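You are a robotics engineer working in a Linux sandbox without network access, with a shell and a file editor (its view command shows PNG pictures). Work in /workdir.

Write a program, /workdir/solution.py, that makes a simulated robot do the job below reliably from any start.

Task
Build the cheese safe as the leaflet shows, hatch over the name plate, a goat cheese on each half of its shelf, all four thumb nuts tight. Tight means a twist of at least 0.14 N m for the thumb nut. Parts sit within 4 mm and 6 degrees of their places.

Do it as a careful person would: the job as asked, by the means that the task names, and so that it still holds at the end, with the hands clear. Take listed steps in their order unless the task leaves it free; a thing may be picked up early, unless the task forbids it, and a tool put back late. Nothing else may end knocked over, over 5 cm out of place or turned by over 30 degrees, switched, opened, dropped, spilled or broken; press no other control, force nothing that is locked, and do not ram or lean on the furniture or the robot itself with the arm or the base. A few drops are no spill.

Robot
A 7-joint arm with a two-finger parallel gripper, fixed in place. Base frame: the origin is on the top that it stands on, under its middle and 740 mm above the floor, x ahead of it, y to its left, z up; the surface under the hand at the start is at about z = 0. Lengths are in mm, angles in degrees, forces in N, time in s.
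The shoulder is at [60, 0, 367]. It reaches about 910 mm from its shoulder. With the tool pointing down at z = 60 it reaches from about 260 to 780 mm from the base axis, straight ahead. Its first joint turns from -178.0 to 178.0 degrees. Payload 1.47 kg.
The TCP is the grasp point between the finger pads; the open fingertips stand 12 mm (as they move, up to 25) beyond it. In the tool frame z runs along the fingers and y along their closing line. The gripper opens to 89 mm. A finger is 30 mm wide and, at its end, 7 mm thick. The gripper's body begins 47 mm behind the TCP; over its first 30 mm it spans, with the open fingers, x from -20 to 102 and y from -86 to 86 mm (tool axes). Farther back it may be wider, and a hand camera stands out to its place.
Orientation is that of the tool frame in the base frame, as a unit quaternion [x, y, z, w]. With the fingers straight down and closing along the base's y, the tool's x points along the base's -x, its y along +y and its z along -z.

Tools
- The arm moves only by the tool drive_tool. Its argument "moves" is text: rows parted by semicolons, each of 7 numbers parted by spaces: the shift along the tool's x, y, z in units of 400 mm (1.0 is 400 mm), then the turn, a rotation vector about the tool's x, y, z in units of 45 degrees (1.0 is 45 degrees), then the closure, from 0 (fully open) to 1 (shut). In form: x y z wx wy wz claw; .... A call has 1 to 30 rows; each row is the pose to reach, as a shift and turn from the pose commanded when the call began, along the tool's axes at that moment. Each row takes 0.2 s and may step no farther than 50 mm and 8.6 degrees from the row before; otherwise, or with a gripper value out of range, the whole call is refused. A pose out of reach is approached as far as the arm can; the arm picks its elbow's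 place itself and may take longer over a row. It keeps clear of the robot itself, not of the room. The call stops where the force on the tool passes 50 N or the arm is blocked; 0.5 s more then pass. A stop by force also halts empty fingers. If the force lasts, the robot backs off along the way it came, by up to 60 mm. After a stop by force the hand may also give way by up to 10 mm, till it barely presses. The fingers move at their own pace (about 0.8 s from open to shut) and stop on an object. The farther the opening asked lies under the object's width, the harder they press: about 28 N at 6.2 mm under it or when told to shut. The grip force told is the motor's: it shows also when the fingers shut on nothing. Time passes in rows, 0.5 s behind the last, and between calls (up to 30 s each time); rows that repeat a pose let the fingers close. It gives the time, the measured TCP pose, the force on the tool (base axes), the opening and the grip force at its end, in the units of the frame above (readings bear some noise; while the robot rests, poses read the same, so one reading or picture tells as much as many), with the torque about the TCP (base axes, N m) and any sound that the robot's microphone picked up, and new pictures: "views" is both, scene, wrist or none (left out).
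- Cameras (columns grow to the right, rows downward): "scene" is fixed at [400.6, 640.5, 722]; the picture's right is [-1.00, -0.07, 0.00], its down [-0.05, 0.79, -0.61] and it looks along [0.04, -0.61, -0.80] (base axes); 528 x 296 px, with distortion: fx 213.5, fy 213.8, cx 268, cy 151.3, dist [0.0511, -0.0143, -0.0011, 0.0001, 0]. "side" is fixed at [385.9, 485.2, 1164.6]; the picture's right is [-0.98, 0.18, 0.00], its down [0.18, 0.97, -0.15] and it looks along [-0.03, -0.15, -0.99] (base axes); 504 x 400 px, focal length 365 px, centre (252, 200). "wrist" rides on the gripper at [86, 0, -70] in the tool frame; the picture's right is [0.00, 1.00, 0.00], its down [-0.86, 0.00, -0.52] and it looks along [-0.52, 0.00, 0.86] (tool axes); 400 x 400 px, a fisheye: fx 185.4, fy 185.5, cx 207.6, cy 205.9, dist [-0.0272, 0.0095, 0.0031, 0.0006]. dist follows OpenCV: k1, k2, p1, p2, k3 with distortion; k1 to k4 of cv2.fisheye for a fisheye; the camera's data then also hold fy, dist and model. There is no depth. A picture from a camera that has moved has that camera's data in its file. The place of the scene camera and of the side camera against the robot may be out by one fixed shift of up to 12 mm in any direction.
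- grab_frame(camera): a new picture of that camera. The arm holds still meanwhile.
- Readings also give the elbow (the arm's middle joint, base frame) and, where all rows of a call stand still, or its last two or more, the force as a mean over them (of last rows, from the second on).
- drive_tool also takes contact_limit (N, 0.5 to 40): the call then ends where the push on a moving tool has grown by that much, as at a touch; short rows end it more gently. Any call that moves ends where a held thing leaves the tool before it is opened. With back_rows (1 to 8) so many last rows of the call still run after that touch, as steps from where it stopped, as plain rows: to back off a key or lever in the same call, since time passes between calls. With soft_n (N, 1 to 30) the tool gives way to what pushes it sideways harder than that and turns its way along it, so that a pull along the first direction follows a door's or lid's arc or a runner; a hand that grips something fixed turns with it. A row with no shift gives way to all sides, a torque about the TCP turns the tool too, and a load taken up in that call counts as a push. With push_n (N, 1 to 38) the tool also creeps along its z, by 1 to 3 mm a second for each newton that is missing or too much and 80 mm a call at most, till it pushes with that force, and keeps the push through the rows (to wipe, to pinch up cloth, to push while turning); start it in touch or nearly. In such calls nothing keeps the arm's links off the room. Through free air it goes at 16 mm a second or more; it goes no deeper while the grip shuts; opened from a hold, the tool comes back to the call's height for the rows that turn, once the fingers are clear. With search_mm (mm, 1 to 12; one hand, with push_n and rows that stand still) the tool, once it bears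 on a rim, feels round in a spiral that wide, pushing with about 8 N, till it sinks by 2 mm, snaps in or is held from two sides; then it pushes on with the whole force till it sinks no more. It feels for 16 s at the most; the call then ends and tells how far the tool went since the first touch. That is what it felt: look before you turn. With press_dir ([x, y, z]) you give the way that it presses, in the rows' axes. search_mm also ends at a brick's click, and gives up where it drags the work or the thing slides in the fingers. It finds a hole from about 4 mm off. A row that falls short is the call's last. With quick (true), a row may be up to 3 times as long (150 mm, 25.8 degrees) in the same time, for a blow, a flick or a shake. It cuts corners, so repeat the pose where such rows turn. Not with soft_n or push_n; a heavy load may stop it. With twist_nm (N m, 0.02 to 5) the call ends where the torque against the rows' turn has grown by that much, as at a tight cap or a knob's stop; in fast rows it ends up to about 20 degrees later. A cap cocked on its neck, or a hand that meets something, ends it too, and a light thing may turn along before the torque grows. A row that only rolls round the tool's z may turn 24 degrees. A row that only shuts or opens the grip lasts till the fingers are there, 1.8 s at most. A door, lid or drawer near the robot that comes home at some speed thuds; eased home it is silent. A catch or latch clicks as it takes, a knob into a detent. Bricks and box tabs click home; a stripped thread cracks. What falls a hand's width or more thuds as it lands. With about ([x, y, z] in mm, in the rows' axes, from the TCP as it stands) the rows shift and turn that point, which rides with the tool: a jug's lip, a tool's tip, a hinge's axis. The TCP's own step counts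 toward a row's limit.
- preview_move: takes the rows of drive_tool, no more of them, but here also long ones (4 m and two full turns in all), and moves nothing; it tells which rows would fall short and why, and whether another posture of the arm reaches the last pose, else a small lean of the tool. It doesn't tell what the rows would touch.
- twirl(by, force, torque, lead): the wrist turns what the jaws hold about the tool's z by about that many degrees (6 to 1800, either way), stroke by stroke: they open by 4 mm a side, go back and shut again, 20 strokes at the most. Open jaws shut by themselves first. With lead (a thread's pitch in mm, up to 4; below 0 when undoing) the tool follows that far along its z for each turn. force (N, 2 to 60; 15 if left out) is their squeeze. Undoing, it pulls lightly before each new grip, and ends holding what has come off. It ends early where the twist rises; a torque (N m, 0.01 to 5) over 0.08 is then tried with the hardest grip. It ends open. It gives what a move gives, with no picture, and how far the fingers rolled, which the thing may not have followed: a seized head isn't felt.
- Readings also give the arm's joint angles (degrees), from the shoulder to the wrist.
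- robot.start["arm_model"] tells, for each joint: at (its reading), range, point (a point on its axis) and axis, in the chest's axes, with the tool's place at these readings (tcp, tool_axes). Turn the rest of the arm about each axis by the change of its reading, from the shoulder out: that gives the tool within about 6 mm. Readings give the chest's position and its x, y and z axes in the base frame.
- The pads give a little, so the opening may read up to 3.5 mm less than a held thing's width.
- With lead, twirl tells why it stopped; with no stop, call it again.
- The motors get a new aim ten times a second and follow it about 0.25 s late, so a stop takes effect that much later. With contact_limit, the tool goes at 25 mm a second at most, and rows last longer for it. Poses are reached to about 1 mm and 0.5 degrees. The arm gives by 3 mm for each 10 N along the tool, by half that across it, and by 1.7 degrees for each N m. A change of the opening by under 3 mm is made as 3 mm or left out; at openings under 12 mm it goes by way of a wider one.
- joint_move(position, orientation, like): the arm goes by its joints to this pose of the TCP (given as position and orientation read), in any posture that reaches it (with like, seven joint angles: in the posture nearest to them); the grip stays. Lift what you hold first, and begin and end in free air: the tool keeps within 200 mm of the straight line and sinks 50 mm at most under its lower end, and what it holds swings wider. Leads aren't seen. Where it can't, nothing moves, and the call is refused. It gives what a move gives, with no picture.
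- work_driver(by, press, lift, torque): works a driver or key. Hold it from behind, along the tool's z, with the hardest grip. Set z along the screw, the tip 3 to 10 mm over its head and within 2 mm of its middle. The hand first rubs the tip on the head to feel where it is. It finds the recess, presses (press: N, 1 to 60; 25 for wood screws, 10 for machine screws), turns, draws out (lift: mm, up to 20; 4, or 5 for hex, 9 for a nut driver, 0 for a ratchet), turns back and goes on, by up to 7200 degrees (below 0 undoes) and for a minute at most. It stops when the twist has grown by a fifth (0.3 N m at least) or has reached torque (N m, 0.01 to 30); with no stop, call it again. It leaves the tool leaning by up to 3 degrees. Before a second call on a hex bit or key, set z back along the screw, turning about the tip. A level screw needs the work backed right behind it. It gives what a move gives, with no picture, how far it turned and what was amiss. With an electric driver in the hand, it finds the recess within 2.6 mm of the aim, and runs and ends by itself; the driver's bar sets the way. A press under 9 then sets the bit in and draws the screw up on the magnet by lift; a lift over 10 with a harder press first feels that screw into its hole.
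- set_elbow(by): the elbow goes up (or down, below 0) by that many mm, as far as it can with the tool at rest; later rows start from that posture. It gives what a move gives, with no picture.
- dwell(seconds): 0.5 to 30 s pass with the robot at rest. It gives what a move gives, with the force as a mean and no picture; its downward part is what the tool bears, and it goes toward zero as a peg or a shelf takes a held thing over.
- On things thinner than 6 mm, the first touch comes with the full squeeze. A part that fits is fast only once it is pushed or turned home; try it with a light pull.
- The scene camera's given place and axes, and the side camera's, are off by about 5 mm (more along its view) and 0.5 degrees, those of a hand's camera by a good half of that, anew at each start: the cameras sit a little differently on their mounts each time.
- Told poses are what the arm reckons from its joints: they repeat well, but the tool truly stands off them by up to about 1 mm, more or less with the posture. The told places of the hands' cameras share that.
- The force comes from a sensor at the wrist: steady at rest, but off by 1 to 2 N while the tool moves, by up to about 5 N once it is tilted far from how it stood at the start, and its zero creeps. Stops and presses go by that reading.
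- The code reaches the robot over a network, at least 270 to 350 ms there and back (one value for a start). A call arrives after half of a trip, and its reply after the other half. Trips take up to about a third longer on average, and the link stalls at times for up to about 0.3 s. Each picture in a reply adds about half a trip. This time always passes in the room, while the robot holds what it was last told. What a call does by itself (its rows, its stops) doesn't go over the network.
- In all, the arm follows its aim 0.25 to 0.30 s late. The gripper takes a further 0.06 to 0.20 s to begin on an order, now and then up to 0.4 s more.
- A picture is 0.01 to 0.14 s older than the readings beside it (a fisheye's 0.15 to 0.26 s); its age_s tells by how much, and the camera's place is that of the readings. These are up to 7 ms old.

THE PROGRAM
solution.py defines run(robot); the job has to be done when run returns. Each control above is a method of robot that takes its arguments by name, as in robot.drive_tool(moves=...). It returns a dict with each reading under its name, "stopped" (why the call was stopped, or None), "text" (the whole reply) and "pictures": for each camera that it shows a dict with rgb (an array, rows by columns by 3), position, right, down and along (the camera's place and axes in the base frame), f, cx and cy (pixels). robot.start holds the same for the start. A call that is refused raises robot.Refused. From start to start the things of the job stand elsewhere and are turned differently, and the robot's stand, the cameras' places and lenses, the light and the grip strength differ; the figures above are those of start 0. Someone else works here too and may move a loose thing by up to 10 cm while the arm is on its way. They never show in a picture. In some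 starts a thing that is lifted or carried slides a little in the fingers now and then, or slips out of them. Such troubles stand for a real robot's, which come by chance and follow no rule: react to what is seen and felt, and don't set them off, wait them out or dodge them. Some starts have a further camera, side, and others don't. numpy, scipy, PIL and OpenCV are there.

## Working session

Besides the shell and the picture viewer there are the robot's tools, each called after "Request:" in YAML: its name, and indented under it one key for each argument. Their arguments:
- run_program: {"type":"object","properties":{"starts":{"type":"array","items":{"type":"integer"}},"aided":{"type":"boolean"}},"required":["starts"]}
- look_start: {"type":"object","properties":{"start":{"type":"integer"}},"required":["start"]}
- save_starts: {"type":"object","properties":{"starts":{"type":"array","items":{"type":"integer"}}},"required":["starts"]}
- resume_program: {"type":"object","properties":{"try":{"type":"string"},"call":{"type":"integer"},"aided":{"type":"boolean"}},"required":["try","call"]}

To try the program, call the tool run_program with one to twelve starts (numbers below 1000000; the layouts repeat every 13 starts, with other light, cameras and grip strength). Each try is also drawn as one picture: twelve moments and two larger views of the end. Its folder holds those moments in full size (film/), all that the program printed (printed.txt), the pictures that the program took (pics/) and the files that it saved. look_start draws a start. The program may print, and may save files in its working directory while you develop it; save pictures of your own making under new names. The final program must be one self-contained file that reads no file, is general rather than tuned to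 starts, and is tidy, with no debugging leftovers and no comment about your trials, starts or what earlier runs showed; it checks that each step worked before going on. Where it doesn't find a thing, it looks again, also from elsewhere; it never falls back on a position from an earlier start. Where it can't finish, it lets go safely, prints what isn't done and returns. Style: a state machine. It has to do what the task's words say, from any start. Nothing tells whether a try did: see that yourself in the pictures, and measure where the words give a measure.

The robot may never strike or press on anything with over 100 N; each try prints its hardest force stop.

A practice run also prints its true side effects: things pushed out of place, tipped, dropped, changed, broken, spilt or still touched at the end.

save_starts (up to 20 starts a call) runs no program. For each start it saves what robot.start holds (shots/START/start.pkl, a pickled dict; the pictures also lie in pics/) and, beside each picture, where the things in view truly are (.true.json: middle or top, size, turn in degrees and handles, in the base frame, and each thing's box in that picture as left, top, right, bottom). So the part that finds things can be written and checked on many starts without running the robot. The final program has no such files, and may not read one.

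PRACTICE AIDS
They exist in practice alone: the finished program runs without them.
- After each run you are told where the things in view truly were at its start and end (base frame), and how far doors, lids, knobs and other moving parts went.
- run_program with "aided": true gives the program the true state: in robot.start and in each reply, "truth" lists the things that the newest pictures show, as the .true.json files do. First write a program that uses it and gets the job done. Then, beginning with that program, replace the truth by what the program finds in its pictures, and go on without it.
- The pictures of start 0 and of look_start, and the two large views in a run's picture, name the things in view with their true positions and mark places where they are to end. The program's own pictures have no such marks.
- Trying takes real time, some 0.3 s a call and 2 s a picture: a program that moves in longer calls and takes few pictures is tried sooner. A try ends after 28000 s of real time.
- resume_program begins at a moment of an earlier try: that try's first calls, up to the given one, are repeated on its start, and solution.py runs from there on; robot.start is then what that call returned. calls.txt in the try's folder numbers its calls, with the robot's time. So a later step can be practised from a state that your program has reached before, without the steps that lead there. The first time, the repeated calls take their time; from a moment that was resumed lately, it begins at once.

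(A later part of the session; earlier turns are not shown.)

Request:
run_program:
  starts: [39,40,41,42,43,44,45,46,47,48,49,50]
  aided: true

```text
start 39: the program ran to its end; ended at 1347 s after 729 calls; force stops 0; side effects: pressed on the robot itself with the arm or base; picture: runs/023_start39/film.png
truly, at the start (base frame, mm): slate base middle [360.0, 185.0, 92.0], turned -180.0 degrees; grooved post middle [346.0, 392.0, 73.0], turned -169.0 degrees; grooved post middle [209.0, 74.0, 73.0], turned 161.0 degrees; grooved post middle [-153.0, 259.0, 73.0], turned -137.0 degrees; grooved post middle [212.0, -10.0, 73.0], turned 5.0 degrees; short screen middle [170.0, 370.0, 39.0], turned -92.0 degrees; short screen middle [130.0, 371.0, 39.0], turned -92.0 degrees; short screen middle [90.0, 372.0, 39.0], turned -92.0 degrees; short screen middle [50.0, 374.0, 39.0], turned -92.0 degrees; long screen middle [10.0, 375.0, 39.0], turned -92.0 degrees; long screen middle [-30.0, 376.0, 39.0], turned -92.0 degrees; sliding hatch middle [-70.0, 377.0, 93.0], turned -92.0 degrees; divided shelf middle [785.0, 423.0, 17.0], turned -23.0 degrees; goat cheese middle [468.0, 357.0, 15.0], turned 100.0 degrees; goat cheese middle [441.0, 471.0, 19.0], turned -164.0 degrees; notched roof middle [612.0, 185.0, 22.0], turned -174.0 degrees
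truly, at the end (base frame, mm): slate base middle [360.0, 185.0, 92.0], turned 180.0 degrees; grooved post middle [450.0, 247.0, 93.0], turned -180.0 degrees; grooved post middle [450.0, 123.0, 93.0], turned 90.0 degrees; grooved post middle [-153.0, 259.0, 73.0], turned -137.0 degrees; grooved post middle [270.0, 124.0, 93.0], turned 0.0 degrees; short screen middle [170.0, 370.0, 39.0], turned -92.0 degrees; short screen middle [130.0, 371.0, 39.0], turned -92.0 degrees; short screen middle [90.0, 372.0, 39.0], turned -92.0 degrees; short screen middle [50.0, 374.0, 39.0], turned -92.0 degrees; long screen middle [10.0, 375.0, 39.0], turned -92.0 degrees; long screen middle [-30.0, 376.0, 39.0], turned -92.0 degrees; sliding hatch middle [353.0, 245.0, 112.0], turned 0.0 degrees; divided shelf middle [785.0, 423.0, 17.0], turned -23.0 degrees; goat cheese middle [468.0, 357.0, 15.0], turned 100.0 degrees; goat cheese middle [441.0, 471.0, 19.0], turned -164.0 degrees; notched roof middle [680.0, 200.0, 22.0], turned 0.0 degrees
no part of this step can be taken
skipped front right nut
skipped back right nut
skipped back left nut
RETIRE call 728 t 1345 cpu 158
the cheese safe is built
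 252 MB

start 40: the program ran to its end; ended at 1466 s after 846 calls; force stops 0; side effects: none; picture: runs/023_start40/film.png
truly, at the start (base frame, mm): slate base middle [292.0, -54.0, 92.0], turned 48.0 degrees; grooved post middle [240.0, 55.0, 15.0], turned -43.0 degrees; grooved post middle [-84.0, 315.0, 15.0], turned -175.0 degrees; grooved post middle [42.0, 298.0, 15.0], turned 106.0 degrees; grooved post middle [207.0, 431.0, 73.0], turned -83.0 degrees; short screen middle [394.0, 190.0, 39.0], turned -135.0 degrees; short screen middle [366.0, 218.0, 39.0], turned -135.0 degrees; short screen middle [338.0, 246.0, 39.0], turned -135.0 degrees; short screen middle [310.0, 275.0, 39.0], turned -135.0 degrees; long screen middle [282.0, 303.0, 39.0], turned -135.0 degrees; long screen middle [254.0, 332.0, 39.0], turned -135.0 degrees; sliding hatch middle [225.0, 360.0, 93.0], turned -135.0 degrees; divided shelf middle [747.0, -123.0, 17.0], turned 137.0 degrees; goat cheese middle [564.0, 7.0, 20.0], turned 104.0 degrees; goat cheese middle [499.0, 125.0, 19.0], turned -22.0 degrees; notched roof middle [568.0, -188.0, 22.0], turned 135.0 degrees
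truly, at the end (base frame, mm): slate base middle [292.0, -54.0, 92.0], turned 48.0 degrees; grooved post middle [240.0, 55.0, 15.0], turned -43.0 degrees; grooved post middle [277.0, -162.0, 93.0], turned 49.0 degrees; grooved post middle [306.0, 54.0, 93.0], turned -132.0 degrees; grooved post middle [398.0, -29.0, 93.0], turned 138.0 degrees; short screen middle [394.0, 190.0, 39.0], turned -135.0 degrees; short screen middle [366.0, 218.0, 39.0], turned -135.0 degrees; short screen middle [338.0, 246.0, 39.0], turned -135.0 degrees; short screen middle [310.0, 275.0, 39.0], turned -135.0 degrees; long screen middle [282.0, 303.0, 39.0], turned -135.0 degrees; long screen middle [254.0, 332.0, 39.0], turned -135.0 degrees; sliding hatch middle [337.0, -95.0, 112.0], turned -132.0 degrees; divided shelf middle [747.0, -123.0, 17.0], turned 137.0 degrees; goat cheese middle [564.0, 7.0, 20.0], turned 104.0 degrees; goat cheese middle [499.0, 125.0, 19.0], turned -22.0 degrees; notched roof middle [501.0, -161.0, 22.0], turned 0.0 degrees
skipped front left nut
skipped back right nut
skipped back left nut
insert: stopped in row 3: the force on the tool changed by as much as was asked; the commanded pose now lies o
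RETIRE call 845 t 1464 cpu 129
the cheese safe is built
 249 MB

start 41: the program ran to its end; ended at 1742 s after 958 calls; force stops 1, the hardest at 68 N; side effects: none; picture: runs/023_start41/film.png
truly, at the start (base frame, mm): slate base middle [428.0, -19.0, 92.0], turned 135.0 degrees; grooved post middle [523.0, 100.0, 73.0], turned -20.0 degrees; grooved post middle [529.0, 237.0, 73.0], turned 19.0 degrees; grooved post middle [508.0, 308.0, 73.0], turned -36.0 degrees; grooved post middle [246.0, 483.0, 73.0], turned 3.0 degrees; short screen middle [410.0, 226.0, 39.0], turned -135.0 degrees; short screen middle [382.0, 255.0, 39.0], turned -135.0 degrees; short screen middle [353.0, 283.0, 39.0], turned -135.0 degrees; short screen middle [325.0, 311.0, 39.0], turned -135.0 degrees; long screen middle [297.0, 339.0, 39.0], turned -135.0 degrees; long screen middle [269.0, 368.0, 39.0], turned -135.0 degrees; sliding hatch middle [240.0, 396.0, 93.0], turned -135.0 degrees; divided shelf middle [797.0, -116.0, 17.0], turned 134.0 degrees; goat cheese middle [665.0, -50.0, 15.0], turned 51.0 degrees; goat cheese middle [737.0, 50.0, 21.0], turned -15.0 degrees; notched roof middle [613.0, -244.0, 22.0], turned 161.0 degrees
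truly, at the end (base frame, mm): slate base middle [432.0, -19.0, 92.0], turned 132.0 degrees; grooved post middle [419.0, 90.0, 93.0], turned -140.0 degrees; grooved post middle [539.0, -45.0, 93.0], turned 132.0 degrees; grooved post middle [446.0, -127.0, 93.0], turned 42.0 degrees; grooved post middle [326.0, 8.0, 93.0], turned -48.0 degrees; short screen middle [410.0, 226.0, 39.0], turned -135.0 degrees; short screen middle [382.0, 255.0, 39.0], turned -135.0 degrees; short screen middle [353.0, 283.0, 39.0], turned -135.0 degrees; short screen middle [325.0, 311.0, 39.0], turned -135.0 degrees; long screen middle [297.0, 339.0, 39.0], turned -135.0 degrees; long screen middle [269.0, 368.0, 39.0], turned -135.0 degrees; sliding hatch middle [478.0, 22.0, 112.0], turned -48.0 degrees; divided shelf middle [797.0, -116.0, 17.0], turned 134.0 degrees; goat cheese middle [665.0, -50.0, 15.0], turned 51.0 degrees; goat cheese middle [737.0, 50.0, 21.0], turned -15.0 degrees; notched roof middle [580.0, -222.0, 22.0], turned 0.0 degrees
no part of this step can be taken
skipped front left nut
skipped front right nut
skipped back left nut
RETIRE call 957 t 1740 cpu 151
the cheese safe is built
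 252 MB

start 42: the program ran to its end; ended at 435 s after 267 calls; force stops 0; side effects: none; picture: runs/023_start42/film.png
truly, at the start (base frame, mm): slate base middle [317.0, -39.0, 92.0], turned -136.0 degrees; grooved post middle [424.0, -125.0, 73.0], turned 42.0 degrees; grooved post middle [24.0, 322.0, 15.0], turned 67.0 degrees; grooved post middle [179.0, 239.0, 79.0], turned -48.0 degrees; grooved post middle [162.0, 527.0, 73.0], turned 112.0 degrees; short screen middle [369.0, 276.0, 39.0], turned -139.0 degrees; short screen middle [343.0, 307.0, 39.0], turned -139.0 degrees; short screen middle [317.0, 337.0, 39.0], turned -139.0 degrees; short screen middle [291.0, 367.0, 39.0], turned -139.0 degrees; long screen middle [265.0, 398.0, 39.0], turned -139.0 degrees; long screen middle [239.0, 428.0, 39.0], turned -139.0 degrees; sliding hatch middle [213.0, 459.0, 93.0], turned -139.0 degrees; divided shelf middle [777.0, -57.0, 17.0], turned 136.0 degrees; goat cheese middle [672.0, 91.0, 23.0], turned 22.0 degrees; goat cheese middle [552.0, 151.0, 19.0], turned -115.0 degrees; notched roof middle [580.0, -210.0, 22.0], turned 135.0 degrees
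truly, at the end (base frame, mm): slate base middle [317.0, -39.0, 92.0], turned -136.0 degrees; grooved post middle [186.0, -179.0, 15.0], turned -179.0 degrees; grooved post middle [24.0, 322.0, 15.0], turned 67.0 degrees; grooved post middle [425.0, -22.0, 93.0], turned 134.0 degrees; grooved post middle [162.0, 527.0, 73.0], turned 112.0 degrees; short screen middle [369.0, 276.0, 39.0], turned -139.0 degrees; short screen middle [343.0, 307.0, 39.0], turned -139.0 degrees; short screen middle [317.0, 337.0, 39.0], turned -139.0 degrees; short screen middle [291.0, 367.0, 39.0], turned -139.0 degrees; long screen middle [265.0, 398.0, 39.0], turned -139.0 degrees; long screen middle [239.0, 428.0, 39.0], turned -139.0 degrees; sliding hatch middle [213.0, 459.0, 93.0], turned -139.0 degrees; divided shelf middle [777.0, -57.0, 17.0], turned 136.0 degrees; goat cheese middle [672.0, 91.0, 23.0], turned 22.0 degrees; goat cheese middle [552.0, 151.0, 19.0], turned -115.0 degrees; notched roof middle [580.0, -210.0, 22.0], turned 135.0 degrees
carry: a move was refused: it found no way there; nothing moved
carry: a move was refused: it found no way there; nothing moved
carry: a move was refused: it found no way there; nothing moved
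carry: a move was refused: it found no way there; nothing moved
  [264] stopped drive_tool stopped in row 2: the force on the tool changed by as much as was asked; the comman
not done: front left post, front right post, back right post, roof, front left nut, front right nut, back righ
 252 MB

start 43: the program ran to its end; ended at 421 s after 246 calls; force stops 60, the hardest at 155 N; side effects: none; picture: runs/023_start43/film.png
truly, at the start (base frame, mm): slate base middle [458.0, 196.0, 92.0], turned 173.0 degrees; grooved post middle [-83.0, 254.0, 73.0], turned 89.0 degrees; grooved post middle [366.0, 51.0, 73.0], turned -147.0 degrees; grooved post middle [272.0, 78.0, 73.0], turned -159.0 degrees; grooved post middle [179.0, 77.0, 73.0], turned -80.0 degrees; short screen middle [278.0, 339.0, 39.0], turned -97.0 degrees; short screen middle [238.0, 344.0, 39.0], turned -97.0 degrees; short screen middle [199.0, 349.0, 39.0], turned -97.0 degrees; short screen middle [159.0, 354.0, 39.0], turned -97.0 degrees; long screen middle [119.0, 360.0, 39.0], turned -97.0 degrees; long screen middle [80.0, 365.0, 39.0], turned -97.0 degrees; sliding hatch middle [40.0, 370.0, 93.0], turned -97.0 degrees; divided shelf middle [801.0, 373.0, 17.0], turned -174.0 degrees; goat cheese middle [656.0, 464.0, 19.0], turned -3.0 degrees; goat cheese middle [402.0, 395.0, 15.0], turned 126.0 degrees; notched roof middle [708.0, 202.0, 22.0], turned -178.0 degrees
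truly, at the end (base frame, mm): slate base middle [458.0, 196.0, 92.0], turned 173.0 degrees; grooved post middle [-83.0, 254.0, 73.0], turned 89.0 degrees; grooved post middle [366.0, 51.0, 73.0], turned -147.0 degrees; grooved post middle [272.0, 78.0, 73.0], turned -159.0 degrees; grooved post middle [179.0, 77.0, 73.0], turned -80.0 degrees; short screen middle [278.0, 339.0, 39.0], turned -97.0 degrees; short screen middle [238.0, 344.0, 39.0], turned -97.0 degrees; short screen middle [199.0, 349.0, 39.0], turned -97.0 degrees; short screen middle [159.0, 354.0, 39.0], turned -97.0 degrees; long screen middle [119.0, 360.0, 39.0], turned -97.0 degrees; long screen middle [80.0, 365.0, 39.0], turned -97.0 degrees; sliding hatch middle [40.0, 370.0, 93.0], turned -97.0 degrees; divided shelf middle [801.0, 373.0, 17.0], turned -174.0 degrees; goat cheese middle [656.0, 464.0, 19.0], turned -3.0 degrees; goat cheese middle [402.0, 395.0, 15.0], turned 126.0 degrees; notched roof middle [708.0, 202.0, 22.0], turned -178.0 degrees
inspect: the force on the tool passed its limit at 78 N (the readings are from after the stop); the commanded 
inspect: the force on the tool passed its limit at 74 N (the readings are from after the stop); the commanded 
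inspect: the force on the tool passed its limit at 83 N (the readings are from after the stop); the commanded 
inspect: the force on the tool passed its limit at 65 N (the readings are from after the stop); the commanded 
RETIRE call 245 t 420 cpu 109
not done: front left post, front right post, back right post, back left post, roof, front left nut, front righ
 248 MB

start 44: the program ran to its end; ended at 425 s after 250 calls; force stops 0; side effects: none; picture: runs/023_start44/film.png
truly, at the start (base frame, mm): slate base middle [235.0, -310.0, 92.0], turned 90.0 degrees; grooved post middle [218.0, 144.0, 15.0], turned 95.0 degrees; grooved post middle [93.0, -188.0, 73.0], turned -114.0 degrees; grooved post middle [189.0, -6.0, 73.0], turned -2.0 degrees; grooved post middle [245.0, 66.0, 79.0], turned -90.0 degrees; short screen middle [395.0, -118.0, 39.0], turned -177.0 degrees; short screen middle [393.0, -78.0, 39.0], turned -177.0 degrees; short screen middle [390.0, -38.0, 39.0], turned -176.0 degrees; short screen middle [388.0, 2.0, 39.0], turned -176.0 degrees; long screen middle [385.0, 41.0, 39.0], turned -176.0 degrees; long screen middle [383.0, 81.0, 39.0], turned -176.0 degrees; sliding hatch middle [381.0, 121.0, 93.0], turned -176.0 degrees; divided shelf middle [447.0, -629.0, 17.0], turned 82.0 degrees; goat cheese middle [491.0, -431.0, 23.0], turned 12.0 degrees; goat cheese middle [491.0, -334.0, 23.0], turned 34.0 degrees; notched roof middle [265.0, -605.0, 22.0], turned 93.0 degrees
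truly, at the end (base frame, mm): slate base middle [235.0, -310.0, 92.0], turned 90.0 degrees; grooved post middle [218.0, 144.0, 15.0], turned 95.0 degrees; grooved post middle [208.0, -376.0, 40.0], turned -171.0 degrees; grooved post middle [173.0, -220.0, 93.0], turned -90.0 degrees; grooved post middle [245.0, 66.0, 79.0], turned -90.0 degrees; short screen middle [395.0, -118.0, 39.0], turned -177.0 degrees; short screen middle [393.0, -78.0, 39.0], turned -177.0 degrees; short screen middle [390.0, -38.0, 39.0], turned -176.0 degrees; short screen middle [388.0, 2.0, 39.0], turned -176.0 degrees; long screen middle [385.0, 41.0, 39.0], turned -176.0 degrees; long screen middle [383.0, 81.0, 39.0], turned -176.0 degrees; sliding hatch middle [381.0, 121.0, 93.0], turned -176.0 degrees; divided shelf middle [447.0, -629.0, 17.0], turned 82.0 degrees; goat cheese middle [491.0, -431.0, 23.0], turned 12.0 degrees; goat cheese middle [491.0, -334.0, 23.0], turned 34.0 degrees; notched roof middle [265.0, -605.0, 22.0], turned 93.0 degrees
carry: a move was refused: it found no way there; nothing moved
carry: a move was refused: it found no way there; nothing moved
carry: a move was refused: it found no way there; nothing moved
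carry: a move was refused: it found no way there; nothing moved
  [247] stopped drive_tool stopped in row 6: the force on the tool changed by as much as was asked; the comman
not done: front left post, front right post, back left post, roof, front left nut, front right nut, back right
 248 MB

start 45: the program ran to its end; ended at 1432 s after 842 calls; force stops 0; side effects: none; picture: runs/023_start45/film.png
truly, at the start (base frame, mm): slate base middle [458.0, 1.0, 92.0], turned 140.0 degrees; grooved post middle [296.0, 140.0, 79.0], turned -49.0 degrees; grooved post middle [232.0, 67.0, 15.0], turned 73.0 degrees; grooved post middle [222.0, 225.0, 37.0], turned -139.0 degrees; grooved post middle [116.0, 367.0, 73.0], turned -153.0 degrees; short screen middle [442.0, 246.0, 39.0], turned -130.0 degrees; short screen middle [411.0, 272.0, 39.0], turned -130.0 degrees; short screen middle [381.0, 298.0, 39.0], turned -130.0 degrees; short screen middle [350.0, 324.0, 39.0], turned -130.0 degrees; long screen middle [319.0, 350.0, 39.0], turned -130.0 degrees; long screen middle [290.0, 376.0, 39.0], turned -130.0 degrees; sliding hatch middle [259.0, 401.0, 93.0], turned -130.0 degrees; divided shelf middle [801.0, -123.0, 17.0], turned 135.0 degrees; goat cheese middle [727.0, 4.0, 22.0], turned 14.0 degrees; goat cheese middle [688.0, 103.0, 20.0], turned 149.0 degrees; notched roof middle [632.0, -198.0, 22.0], turned 136.0 degrees
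truly, at the end (base frame, mm): slate base middle [458.0, 1.0, 92.0], turned 140.0 degrees; grooved post middle [566.0, -9.0, 93.0], turned 140.0 degrees; grooved post middle [487.0, -105.0, 93.0], turned 50.0 degrees; grooved post middle [348.0, 11.0, 93.0], turned -40.0 degrees; grooved post middle [429.0, 106.0, 93.0], turned -129.0 degrees; short screen middle [442.0, 246.0, 39.0], turned -130.0 degrees; short screen middle [411.0, 272.0, 39.0], turned -130.0 degrees; short screen middle [381.0, 298.0, 39.0], turned -130.0 degrees; short screen middle [350.0, 324.0, 39.0], turned -130.0 degrees; long screen middle [319.0, 350.0, 39.0], turned -130.0 degrees; long screen middle [290.0, 376.0, 39.0], turned -130.0 degrees; sliding hatch middle [259.0, 401.0, 93.0], turned -130.0 degrees; divided shelf middle [801.0, -123.0, 17.0], turned 135.0 degrees; goat cheese middle [727.0, 4.0, 22.0], turned 14.0 degrees; goat cheese middle [688.0, 103.0, 20.0], turned 149.0 degrees; notched roof middle [620.0, -221.0, 22.0], turned 0.0 degrees
no part of this step can be taken
skipped roof
locate: the nut cannot be taken as it lies
carry: the nut cannot go to its place as it is held
RETIRE call 837 t 1413 cpu 125
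not done: front left nut, front right nut, back right nut, back left nut, hatch
 304 MB

start 46: the program ran to its end; ended at 546 s after 267 calls; force stops 0; side effects: none; picture: runs/023_start46/film.png
truly, at the start (base frame, mm): slate base middle [442.0, -46.0, 92.0], turned 134.0 degrees; grooved post middle [242.0, 100.0, 29.0], turned 45.0 degrees; grooved post middle [278.0, 13.0, 73.0], turned 115.0 degrees; grooved post middle [179.0, 354.0, 15.0], turned -17.0 degrees; grooved post middle [100.0, 296.0, 73.0], turned 136.0 degrees; short screen middle [446.0, 191.0, 39.0], turned -135.0 degrees; short screen middle [417.0, 220.0, 39.0], turned -135.0 degrees; short screen middle [389.0, 248.0, 39.0], turned -135.0 degrees; short screen middle [361.0, 276.0, 39.0], turned -135.0 degrees; long screen middle [333.0, 305.0, 39.0], turned -135.0 degrees; long screen middle [304.0, 333.0, 39.0], turned -135.0 degrees; sliding hatch middle [276.0, 362.0, 93.0], turned -135.0 degrees; divided shelf middle [835.0, -167.0, 17.0], turned 137.0 degrees; goat cheese middle [608.0, -4.0, 15.0], turned 60.0 degrees; goat cheese middle [715.0, 73.0, 21.0], turned 76.0 degrees; notched roof middle [664.0, -282.0, 22.0], turned 145.0 degrees
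truly, at the end (base frame, mm): slate base middle [442.0, -46.0, 92.0], turned 134.0 degrees; grooved post middle [193.0, 67.0, 15.0], turned -88.0 degrees; grooved post middle [550.0, -67.0, 93.0], turned 135.0 degrees; grooved post middle [179.0, 354.0, 15.0], turned -17.0 degrees; grooved post middle [424.0, 62.0, 93.0], turned -136.0 degrees; short screen middle [446.0, 191.0, 39.0], turned -135.0 degrees; short screen middle [417.0, 220.0, 39.0], turned -135.0 degrees; short screen middle [389.0, 248.0, 39.0], turned -135.0 degrees; short screen middle [361.0, 276.0, 39.0], turned -135.0 degrees; long screen middle [333.0, 305.0, 39.0], turned -135.0 degrees; long screen middle [304.0, 333.0, 39.0], turned -135.0 degrees; sliding hatch middle [276.0, 362.0, 93.0], turned -135.0 degrees; divided shelf middle [835.0, -167.0, 17.0], turned 137.0 degrees; goat cheese middle [608.0, -4.0, 15.0], turned 60.0 degrees; goat cheese middle [715.0, 73.0, 21.0], turned 76.0 degrees; notched roof middle [664.0, -282.0, 22.0], turned 145.0 degrees
carry: no free way for the arm
carry: no free way for the arm
carry: no free way for the arm
carry: no free way for the arm
RETIRE call 263 t 539 cpu 158
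not done: back right post, back left post, roof, front left nut, front right nut, back right nut, back left nu
 252 MB

start 47: the program ran to its end; ended at 1176 s after 774 calls; force stops 0; side effects: none; picture: runs/023_start47/film.png
truly, at the start (base frame, mm): slate base middle [364.0, -111.0, 92.0], turned 53.0 degrees; grooved post middle [197.0, 408.0, 73.0], turned 126.0 degrees; grooved post middle [438.0, 49.0, 73.0], turned -132.0 degrees; grooved post middle [507.0, -23.0, 73.0], turned 134.0 degrees; grooved post middle [138.0, 336.0, 73.0], turned 28.0 degrees; short screen middle [445.0, 191.0, 39.0], turned -135.0 degrees; short screen middle [417.0, 219.0, 39.0], turned -135.0 degrees; short screen middle [389.0, 248.0, 39.0], turned -135.0 degrees; short screen middle [361.0, 276.0, 39.0], turned -135.0 degrees; long screen middle [332.0, 304.0, 39.0], turned -135.0 degrees; long screen middle [304.0, 332.0, 39.0], turned -135.0 degrees; sliding hatch middle [276.0, 361.0, 93.0], turned -135.0 degrees; divided shelf middle [849.0, -172.0, 17.0], turned 136.0 degrees; goat cheese middle [634.0, 161.0, 15.0], turned 55.0 degrees; goat cheese middle [698.0, -74.0, 15.0], turned -118.0 degrees; notched roof middle [629.0, -196.0, 22.0], turned 137.0 degrees
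truly, at the end (base frame, mm): slate base middle [364.0, -111.0, 92.0], turned 53.0 degrees; grooved post middle [260.0, -145.0, 93.0], turned -38.0 degrees; grooved post middle [359.0, -220.0, 93.0], turned 53.0 degrees; grooved post middle [468.0, -77.0, 93.0], turned 141.0 degrees; grooved post middle [369.0, -2.0, 93.0], turned -127.0 degrees; short screen middle [445.0, 191.0, 39.0], turned -135.0 degrees; short screen middle [417.0, 219.0, 39.0], turned -135.0 degrees; short screen middle [389.0, 248.0, 39.0], turned -135.0 degrees; short screen middle [361.0, 276.0, 39.0], turned -135.0 degrees; long screen middle [332.0, 304.0, 39.0], turned -135.0 degrees; long screen middle [304.0, 332.0, 39.0], turned -135.0 degrees; sliding hatch middle [412.0, -148.0, 112.0], turned -127.0 degrees; divided shelf middle [849.0, -172.0, 17.0], turned 136.0 degrees; goat cheese middle [634.0, 161.0, 15.0], turned 55.0 degrees; goat cheese middle [698.0, -74.0, 15.0], turned -118.0 degrees; notched roof middle [621.0, -219.0, 22.0], turned 0.0 degrees
skipped front left nut
skipped front right nut
skipped back right nut
skipped back left nut
RETIRE call 773 t 1174 cpu 116
the cheese safe is built
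 310 MB

start 48: the program ran to its end; ended at 1693 s after 994 calls; force stops 0; side effects: none; picture: runs/023_start48/film.png
truly, at the start (base frame, mm): slate base middle [285.0, -360.0, 92.0], turned 90.0 degrees; grooved post middle [116.0, -268.0, 73.0], turned 100.0 degrees; grooved post middle [285.0, 109.0, 73.0], turned 98.0 degrees; grooved post middle [88.0, -200.0, 73.0], turned 150.0 degrees; grooved post middle [287.0, 30.0, 79.0], turned -90.0 degrees; short screen middle [430.0, -208.0, 39.0], turned -180.0 degrees; short screen middle [430.0, -168.0, 39.0], turned -180.0 degrees; short screen middle [430.0, -128.0, 39.0], turned -180.0 degrees; short screen middle [430.0, -88.0, 39.0], turned -180.0 degrees; long screen middle [430.0, -48.0, 39.0], turned -180.0 degrees; long screen middle [430.0, -8.0, 39.0], turned -180.0 degrees; sliding hatch middle [429.0, 32.0, 93.0], turned -180.0 degrees; divided shelf middle [493.0, -709.0, 17.0], turned 108.0 degrees; goat cheese middle [535.0, -480.0, 23.0], turned -122.0 degrees; goat cheese middle [521.0, -354.0, 15.0], turned 5.0 degrees; notched roof middle [310.0, -630.0, 22.0], turned 90.0 degrees
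truly, at the end (base frame, mm): slate base middle [285.0, -360.0, 92.0], turned 90.0 degrees; grooved post middle [347.0, -451.0, 93.0], turned 91.0 degrees; grooved post middle [223.0, -270.0, 93.0], turned -91.0 degrees; grooved post middle [347.0, -270.0, 93.0], turned 179.0 degrees; grooved post middle [222.0, -450.0, 93.0], turned 0.0 degrees; short screen middle [430.0, -208.0, 39.0], turned -180.0 degrees; short screen middle [430.0, -168.0, 39.0], turned -180.0 degrees; short screen middle [430.0, -128.0, 39.0], turned -180.0 degrees; short screen middle [430.0, -88.0, 39.0], turned -180.0 degrees; long screen middle [430.0, -48.0, 39.0], turned -180.0 degrees; long screen middle [430.0, -8.0, 39.0], turned -180.0 degrees; sliding hatch middle [429.0, 32.0, 93.0], turned -180.0 degrees; divided shelf middle [493.0, -709.0, 17.0], turned 108.0 degrees; goat cheese middle [535.0, -480.0, 23.0], turned -122.0 degrees; goat cheese middle [521.0, -354.0, 15.0], turned 5.0 degrees; notched roof middle [-20.0, -359.0, 23.0], turned -1.0 degrees
carry: the nut cannot go to its place as it is held
carry: the nut cannot go to its place as it is held
carry: the nut cannot go to its place as it is held
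carry: the nut cannot go to its place as it is held
RETIRE call 989 t 1672 cpu 177
not done: front left nut, front right nut, back right nut, back left nut, hatch
 294 MB

start 49: the program ran to its end; ended at 1605 s after 1008 calls; force stops 0; side effects: none; picture: runs/023_start49/film.png
truly, at the start (base frame, mm): slate base middle [430.0, 63.0, 92.0], turned 88.0 degrees; grooved post middle [348.0, 360.0, 73.0], turned -160.0 degrees; grooved post middle [489.0, 273.0, 73.0], turned 135.0 degrees; grooved post middle [426.0, 234.0, 73.0], turned -20.0 degrees; grooved post middle [340.0, 292.0, 73.0], turned -55.0 degrees; short screen middle [265.0, 337.0, 39.0], turned -90.0 degrees; short screen middle [225.0, 336.0, 39.0], turned -90.0 degrees; short screen middle [185.0, 336.0, 39.0], turned -90.0 degrees; short screen middle [145.0, 336.0, 39.0], turned -90.0 degrees; long screen middle [105.0, 335.0, 39.0], turned -90.0 degrees; long screen middle [65.0, 335.0, 39.0], turned -90.0 degrees; sliding hatch middle [25.0, 335.0, 93.0], turned -90.0 degrees; divided shelf middle [799.0, 397.0, 17.0], turned -175.0 degrees; goat cheese middle [414.0, 388.0, 15.0], turned 72.0 degrees; goat cheese middle [566.0, 326.0, 15.0], turned 24.0 degrees; notched roof middle [740.0, 201.0, 22.0], turned 176.0 degrees
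truly, at the end (base frame, mm): slate base middle [430.0, 63.0, 92.0], turned 88.0 degrees; grooved post middle [488.0, -30.0, 93.0], turned 87.0 degrees; grooved post middle [364.0, -25.0, 93.0], turned -2.0 degrees; grooved post middle [371.0, 156.0, 93.0], turned -92.0 degrees; grooved post middle [495.0, 150.0, 93.0], turned 177.0 degrees; short screen middle [265.0, 337.0, 39.0], turned -90.0 degrees; short screen middle [225.0, 336.0, 39.0], turned -90.0 degrees; short screen middle [185.0, 336.0, 39.0], turned -90.0 degrees; short screen middle [145.0, 336.0, 39.0], turned -90.0 degrees; long screen middle [105.0, 335.0, 39.0], turned -90.0 degrees; long screen middle [65.0, 335.0, 39.0], turned -90.0 degrees; sliding hatch middle [25.0, 335.0, 93.0], turned -90.0 degrees; divided shelf middle [799.0, 397.0, 17.0], turned -175.0 degrees; goat cheese middle [414.0, 388.0, 15.0], turned 72.0 degrees; goat cheese middle [566.0, 326.0, 15.0], turned 24.0 degrees; notched roof middle [-39.0, -320.0, 22.0], turned 0.0 degrees
the nut is lost from sight
survey: a move was refused: it found no way there; nothing moved
survey: a move was refused: it found no way there; nothing moved
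survey: a move was refused: it found no way there; nothing moved
RETIRE call 1007 t 1604 cpu 158
not done: front left nut, front right nut, back right nut, back left nut, hatch
 342 MB

start 50: the program ran to its end; ended at 988 s after 564 calls; force stops 0; side effects: none; picture: runs/023_start50/film.png
truly, at the start (base frame, mm): slate base middle [411.0, -65.0, 92.0], turned -133.0 degrees; grooved post middle [138.0, 311.0, 73.0], turned 18.0 degrees; grooved post middle [267.0, 5.0, 73.0], turned 61.0 degrees; grooved post middle [463.0, 353.0, 73.0], turned 89.0 degrees; grooved post middle [157.0, 387.0, 73.0], turned 37.0 degrees; short screen middle [445.0, 191.0, 39.0], turned -135.0 degrees; short screen middle [417.0, 219.0, 39.0], turned -135.0 degrees; short screen middle [389.0, 248.0, 39.0], turned -135.0 degrees; short screen middle [361.0, 276.0, 39.0], turned -135.0 degrees; long screen middle [332.0, 304.0, 39.0], turned -135.0 degrees; long screen middle [304.0, 332.0, 39.0], turned -135.0 degrees; sliding hatch middle [276.0, 361.0, 93.0], turned -135.0 degrees; divided shelf middle [828.0, -206.0, 17.0], turned 141.0 degrees; goat cheese middle [720.0, -60.0, 20.0], turned -20.0 degrees; goat cheese middle [649.0, 7.0, 19.0], turned -124.0 degrees; notched roof middle [654.0, -297.0, 22.0], turned 137.0 degrees
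truly, at the end (base frame, mm): slate base middle [411.0, -65.0, 92.0], turned -133.0 degrees; grooved post middle [428.0, 43.0, 93.0], turned -133.0 degrees; grooved post middle [518.0, -43.0, 93.0], turned 137.0 degrees; grooved post middle [394.0, -174.0, 93.0], turned 47.0 degrees; grooved post middle [304.0, -88.0, 93.0], turned -44.0 degrees; short screen middle [445.0, 191.0, 39.0], turned -135.0 degrees; short screen middle [417.0, 219.0, 39.0], turned -135.0 degrees; short screen middle [389.0, 248.0, 39.0], turned -135.0 degrees; short screen middle [361.0, 276.0, 39.0], turned -135.0 degrees; long screen middle [332.0, 304.0, 39.0], turned -135.0 degrees; long screen middle [304.0, 332.0, 39.0], turned -135.0 degrees; sliding hatch middle [276.0, 361.0, 93.0], turned -135.0 degrees; divided shelf middle [828.0, -206.0, 17.0], turned 141.0 degrees; goat cheese middle [720.0, -60.0, 20.0], turned -20.0 degrees; goat cheese middle [649.0, 7.0, 19.0], turned -124.0 degrees; notched roof middle [580.0, -261.0, 22.0], turned 0.0 degrees
carry: a move was refused: it found no way there; nothing moved
carry: a move was refused: it found no way there; nothing moved
carry: a move was refused: it found no way there; nothing moved
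carry: a move was refused: it found no way there; nothing moved
RETIRE call 560 t 976 cpu 98
not done: front left nut, front right nut, back right nut, back left nut, hatch
 256 MB
```

```bash
cd /workdir; cut -c1-220 runs/023_start43/trace.txt | head -60
```

```text
SURVEY call 0 t 0 cpu 0
  [60] fixture base (1.4 0.71 0.7 0.73) (457.53 197.66)
  [60] fixture roof (1.78 1.4 0.78 0.75) (708.06 202.63)
  [60] fixture shelf (1.22 0.56 0.67 0.59) (799.83 377.84)
  [60] fixture rack (1.59 1.27 0.92 1.12) (158.66 354.35)
  [60] fixture tray (1.26 0.92 0.9 0.87) (180.31 195.61)
  [60] fixture leaflet (1.31 1.37 1.31 1.3) (459.86 -695.46)
  [60] fixture board (1.37 0.86 0.8 0.81) (604.01 414.19)
  [60] mount (0.13 1.66 -3.34 -0.09 0.35 -0.11)
  [60] leads post ((1.01 (-84 253 72)) (0.97 (366 51 72)) (0.99 (272 78 72)) (0.96 (180 77 72)) (0.58 (306 297 12)) (0.58 (1034 86 29)) (0.59 (1055 -149 77)))
  [60] leads cheese ((0.28 (654 466 19)) (0.37 (401 391 19)) (0.12 (874 -144 19)) (0.11 (1071 -144 19)) (0.11 (831 -141 19)))
  [60] leads nut ((0.36 (414 461 10)) (0.39 (481 386 10)) (0.38 (656 319 10)) (0.38 (476 334 10)) (0.16 (1079 149 10)) (0.15 (1079 129 10)) (0.13 (1079 6 10)))
INSPECT call 60 t 70 cpu 27
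  [67] refind post 0.85 (-84 254.2 72.7) (1.5 89.4)
INSPECT call 67 t 110 cpu 27
  [75] refind post 0.78 (271.7 78.3 72.5) (0.9 0.2)
INSPECT call 75 t 122 cpu 28
  [79] refind post 0.77 (365.7 51.3 72.3) (1.1 0.3)
INSPECT call 79 t 128 cpu 28
  [84] refind post 0.82 (179.5 77 72.6) (0.7 90.7)
INSPECT call 84 t 137 cpu 29
  [91] refind cheese 0.79 (401.7 396.1 15.4) (7.4 5.6)
INSPECT call 91 t 148 cpu 29
  [96] refind cheese 0.7 (654.6 465.7 18.9) (2.1 6.2)
INSPECT call 96 t 156 cpu 30
  [100] refind nut 0.69 (651.3 327.1 9.1) (181.9 54.1)
INSPECT call 100 t 161 cpu 31
  [105] refind nut 0.4 (475.3 333.9 16.1) (15.1 90)
INSPECT call 105 t 168 cpu 32
  [109] refind nut 0.61 (475.7 392.4 11.2) (88.3 48)
INSPECT call 109 t 175 cpu 34
  [116] refind nut 0.34 (1086 135.5 10.4) (33.2 83.1)
INSPECT call 116 t 189 cpu 38
  [122] refind nut 0.41 (1083.4 126.9 9.6) (17.2 67.3)
INSPECT call 122 t 205 cpu 43
  [127] stopped joint_move the force on the tool passed its limit at 155 N (the readings are from after the stop); the commanded pose is 
inspect: the force on the tool passed its limit at 155 N (the readings are from after the stop); the commanded pose is now the measured one
RECOVER call 127 t 217 cpu 45
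INSPECT call 128 t 218 cpu 45
  [129] stopped joint_move the force on the tool passed its limit at 70 N (the readings are from after the stop); the commanded pose is n
inspect: the force on the tool passed its limit at 70 N (the readings are from after the stop); the commanded pose is now the measured one
RECOVER call 129 t 221 cpu 46
INSPECT call 130 t 222 cpu 46
  [131] stopped joint_move the force on the tool passed its limit at 60 N (the readings are from after the stop); the commanded pose is n
inspect: the force on the tool passed its limit at 60 N (the readings are from after the stop); the commanded pose is now the measured one
RECOVER call 131 t 224 cpu 47
INSPECT call 132 t 225 cpu 47
  [133] stopped joint_move the force on the tool passed its limit at 72 N (the readings are from after the stop); the commanded pose is n
inspect: the force on the tool passed its limit at 72 N (the readings are from after the stop); the commanded pose is now the measured one
RECOVER call 133 t 228 cpu 48
INSPECT call 134 t 229 cpu 48
  [135] stopped joint_move the force on the tool passed its limit at 67 N (the readings are from after the stop); the commanded pose is n
inspect: the force on the tool passed its limit at 67 N (the readings are from after the stop); the commanded pose is now the measured one
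RECOVER call 135 t 232 cpu 50
INSPECT call 136 t 233 cpu 50
  [137] stopped joint_move the force on the tool passed its limit at 68 N (the readings are from after the stop); the commanded pose is n
inspect: the force on the tool passed its limit at 68 N (the readings are from after the stop); the commanded pose is now the measured one
RECOVER call 137 t 235 cpu 51
INSPECT call 138 t 236 cpu 51
  [139] stopped joint_move the force on the tool passed its limit at 68 N (the readings are from after the stop); the commanded pose is n
```

```bash
cd /workdir && grep -A60 -m1 'plan roof' runs/023_start47/trace.txt | cut -c1-200
```

```text
  [482] plan roof roof cost 0.2 (0 0 45 180 0 0) (364 -112 165)
GRASP call 482 t 719 cpu 76
  [487] last look 0.93 (0.7 0.4)
  [490] grip 14.1 28 (-0.3 0.5 1 -0.02 0.14 -0.04)
CARRY call 492 t 742 cpu 76
  [495] in hand 0.85 (0.55 -0.22 -0.31 -0.06 -0.08 -0) 13.7 (0.85 0.85 0.63 0.49 0.44 0.21 0.18 0.12 0.21)
  [495] carrier 0 (-0 0 0 0 0 0)
  [500] refind base 0.14 (224.6 -114.4 94.9) (138.4 81.6)
carry: the base is not where it was
RECOVER call 500 t 753 cpu 78
CARRY call 501 t 755 cpu 78
  [503] in hand 0.82 (-1.51 -0.3 6.5 -0.16 -1.07 0.02) 14.1 (0.23 0.25 0.57 0.82 0.24 0.64 0.17 0.49 0.82)
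  [503] carrier 0 (0 0 -0 -0 -0 0)
  [507] refind base 0.14 (187.6 -88.1 95) (177.7 8.3)
carry: the base is not where it was
RECOVER call 507 t 764 cpu 79
CARRY call 508 t 767 cpu 79
  [510] in hand 0.85 (-1.56 -0.22 11.66 -0.22 -0.79 0.01) 14.1 (0.85 0.28 0.53 0.85 0.28 0.31 0.2 0.18 0.85)
  [510] carrier 0 (-0 0 0 0 0 0)
  [514] refind base 0.15 (190.8 -90.1 91.9) (173.2 7.9)
carry: the base is not where it was
RECOVER call 514 t 775 cpu 81
PARK call 515 t 777 cpu 81
CARRY call 515 t 777 cpu 81
  [518] in hand 0.85 (-1.7 -0.19 11.63 -0.18 -0.9 0.04) 14.1 (0.85 0.48 0.85 0.85 0.42 0.26 0.15 0.13 0.28)
  [520] in hand 0.9 (-1.67 -0.1 11.64 -0.22 -0.79 -0.04) 14.1 (0.9 0.49 0.9 0.89 0.34 0.24 0.17 0.08 0.29)
INSERT call 521 t 788 cpu 82
  [529] rest True 0.1 (0.4 0.2 1.3)
  [529] seat True height 0.1 (-0.04 -0 0 0 0.04 -0) (0.4 0.2 1.3)
RELEASE call 530 t 798 cpu 82
LOCATE call 532 t 802 cpu 82
  [536] refind roof 0.83 (620.6 -220.5 21) (0.9 0.2)
  [536] plan roof roof cost 0.0 (0 0 45 180 0 0) (364 -112 165)
GRASP call 536 t 806 cpu 82
  [540] last look 0.94 (0.3 0.1)
  [543] grip 14.1 27.8 (-0.1 0.2 -0.1 0 0.02 0)
CARRY call 545 t 825 cpu 82
  [548] in hand 0.84 (-0.57 -0.28 0.09 -0.13 0.05 0.08) 14.1 (0.84 0.84 0.62 0.52 0.21 0.25 0.14 0.21 0.27)
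  [548] carrier 0 (0 0 -0 0 -0 -0)
  [553] refind base 0.12 (209.5 -87.3 92.2) (155.3 10.4)
carry: the base is not where it was
RECOVER call 553 t 836 cpu 84
CARRY call 554 t 839 cpu 84
  [556] in hand 0.84 (-0.5 -0.31 0.13 -0.12 -0.1 0.06) 14.1 (0.84 0.84 0.63 0.52 0.3 0.22 0.16 0.21 0.23)
  [556] carrier 0 (0 0 -0 0 0 0)
  [561] refind base 0.12 (219.1 -121.3 92.8) (145.4 84.6)
carry: the base is not where it was
RECOVER call 561 t 848 cpu 86
PARK call 562 t 850 cpu 86
CARRY call 562 t 850 cpu 86
  [565] in hand 0.87 (-0.6 -0.32 0.11 -0.18 -0.14 0.02) 14.1 (0.87 0.61 0.63 0.5 0.52 0.21 0.17 0.14 0.27)
  [567] in hand 0.9 (-0.5 -0.24 -0.06 -0.28 -0.18 -0.01) 14.1 (0.9 0.9 0.69 0.56 0.48 0.22 0.17 0.17 0.2)
INSERT call 568 t 862 cpu 87
  [577] rest True -0.6 (-0.3 0.4 2.9)
  [577] seat True height -0.6 (0.1 -0.07 -0 -0.09 -0.11 0.01) (-0.3 0.4 2.9)
RELEASE call 578 t 872 cpu 87
LOCATE call 580 t 877 cpu 87
  [584] refind roof 0.8 (619.5 -220.9 21.5) (1.1 0.3)
  [584] plan roof roof cost 0.0 (0 0 45 180 0 0) (364 -112 165)
GRASP call 584 t 881 cpu 87
  [588] last look 0.93 (0.5 0.1)
```

```bash
cd /workdir && cat dev/lg.py dev/pic.py; python dev/lg.py 023_start43 120 131 | cut -c1-250; python dev/pic.py 023_start43 4 1 98 100 103 105 114 116 120 122
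```

```text
import sys,pickle,numpy as np
from scipy.spatial.transform import Rotation as R
L=pickle.load(open('/workdir/runs/%s/log.pkl'%sys.argv[1],'rb'))[0];a,b=int(sys.argv[2]),int(sys.argv[3]);k=int(sys.argv[4]) if len(sys.argv)>4 else 1
z=None
for c,n,kw,d in L:
    if a<=c<=b and isinstance(d,dict) and 'position' in d:
        r=R.from_quat(d['orientation']);w=np.r_[d['force'],d['wrist_torque']]
        if z is None: z=w;p0=np.array(d['position']);r0=r;x=r.apply([1,0,0]);yaw=R.from_euler('z',-np.arctan2(x[1],x[0]));print('at',p0,w)
        f=lambda v,m='%.1f':' '.join(m%x for x in v)
        if (c-a)%k==0: print(c,n[0]+str(kw.get('moves','').count(';')+1),f(yaw.apply(d['position']-p0)),'|',f(yaw.apply((r*r0.inv()).as_rotvec(degrees=True))),'|F',f(yaw.apply((w-z)[:3])),'M',f(yaw.apply((w-z)[3:]),'%.2f'),d['opening'],(d['stopped'] or '')[:30])
exec(open('/workdir/dev/common.py').read())
tag=glob.glob('/workdir/runs/%s/tag_*'%sys.argv[1])[0].split('tag_')[1];I=picture_index(tag);C=[min(I,key=lambda k:abs(k-int(c))) for c in sys.argv[4:]]
mont([cv2.imread(I[c])[:,:,::-1] for c in C],'/workdir/v/a.png',int(sys.argv[2]),float(sys.argv[3]),C)
at [915.  154.2 473.6] [ 0.   0.6 -0.4 -0.1  0.  -0.1]
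120 j1 0.0 0.0 0.0 | 0.0 0.0 0.0 |F 0.0 0.0 0.0 M 0.00 0.00 0.00 88.8 
121 j1 -104.1 110.6 -294.0 | -1.3 -0.6 -25.6 |F -0.1 -0.6 -0.2 M 0.03 -0.04 0.10 88.8 
123 j1 -10.6 -45.8 -342.6 | -1.2 -0.5 -25.7 |F -0.3 -1.6 -0.1 M 0.09 -0.04 0.21 88.8 
125 j1 30.8 -173.3 -251.7 | -6.1 15.9 -7.0 |F -0.2 -1.2 -0.5 M 0.11 -0.06 0.13 88.8 
126 j1 53.0 -327.5 -97.1 | -13.3 -1.7 14.6 |F -0.3 -0.6 -0.2 M 0.06 -0.05 0.06 88.8 
127 j1 40.9 -295.0 -220.4 | -8.0 2.0 25.3 |F 2.2 -0.8 1.9 M 0.01 0.11 0.11 88.8 the force on the tool passed i
128 d1 40.7 -295.0 -220.3 | -7.9 1.9 25.4 |F 2.0 -0.5 2.1 M 0.03 0.13 0.14 88.8 
129 j1 37.1 -287.9 -218.7 | -6.9 -0.2 29.9 |F -1.2 1.0 4.1 M -0.06 0.14 0.02 88.8 the force on the tool passed i
130 d1 38.6 -289.1 -217.5 | -6.7 -1.5 29.6 |F -2.4 -0.1 4.5 M -0.05 0.12 0.00 88.8 
131 j1 36.6 -287.1 -216.7 | -6.6 -2.4 30.8 |F -1.8 0.5 4.5 M -0.05 0.17 0.02 88.8 the force on the tool passed i
```

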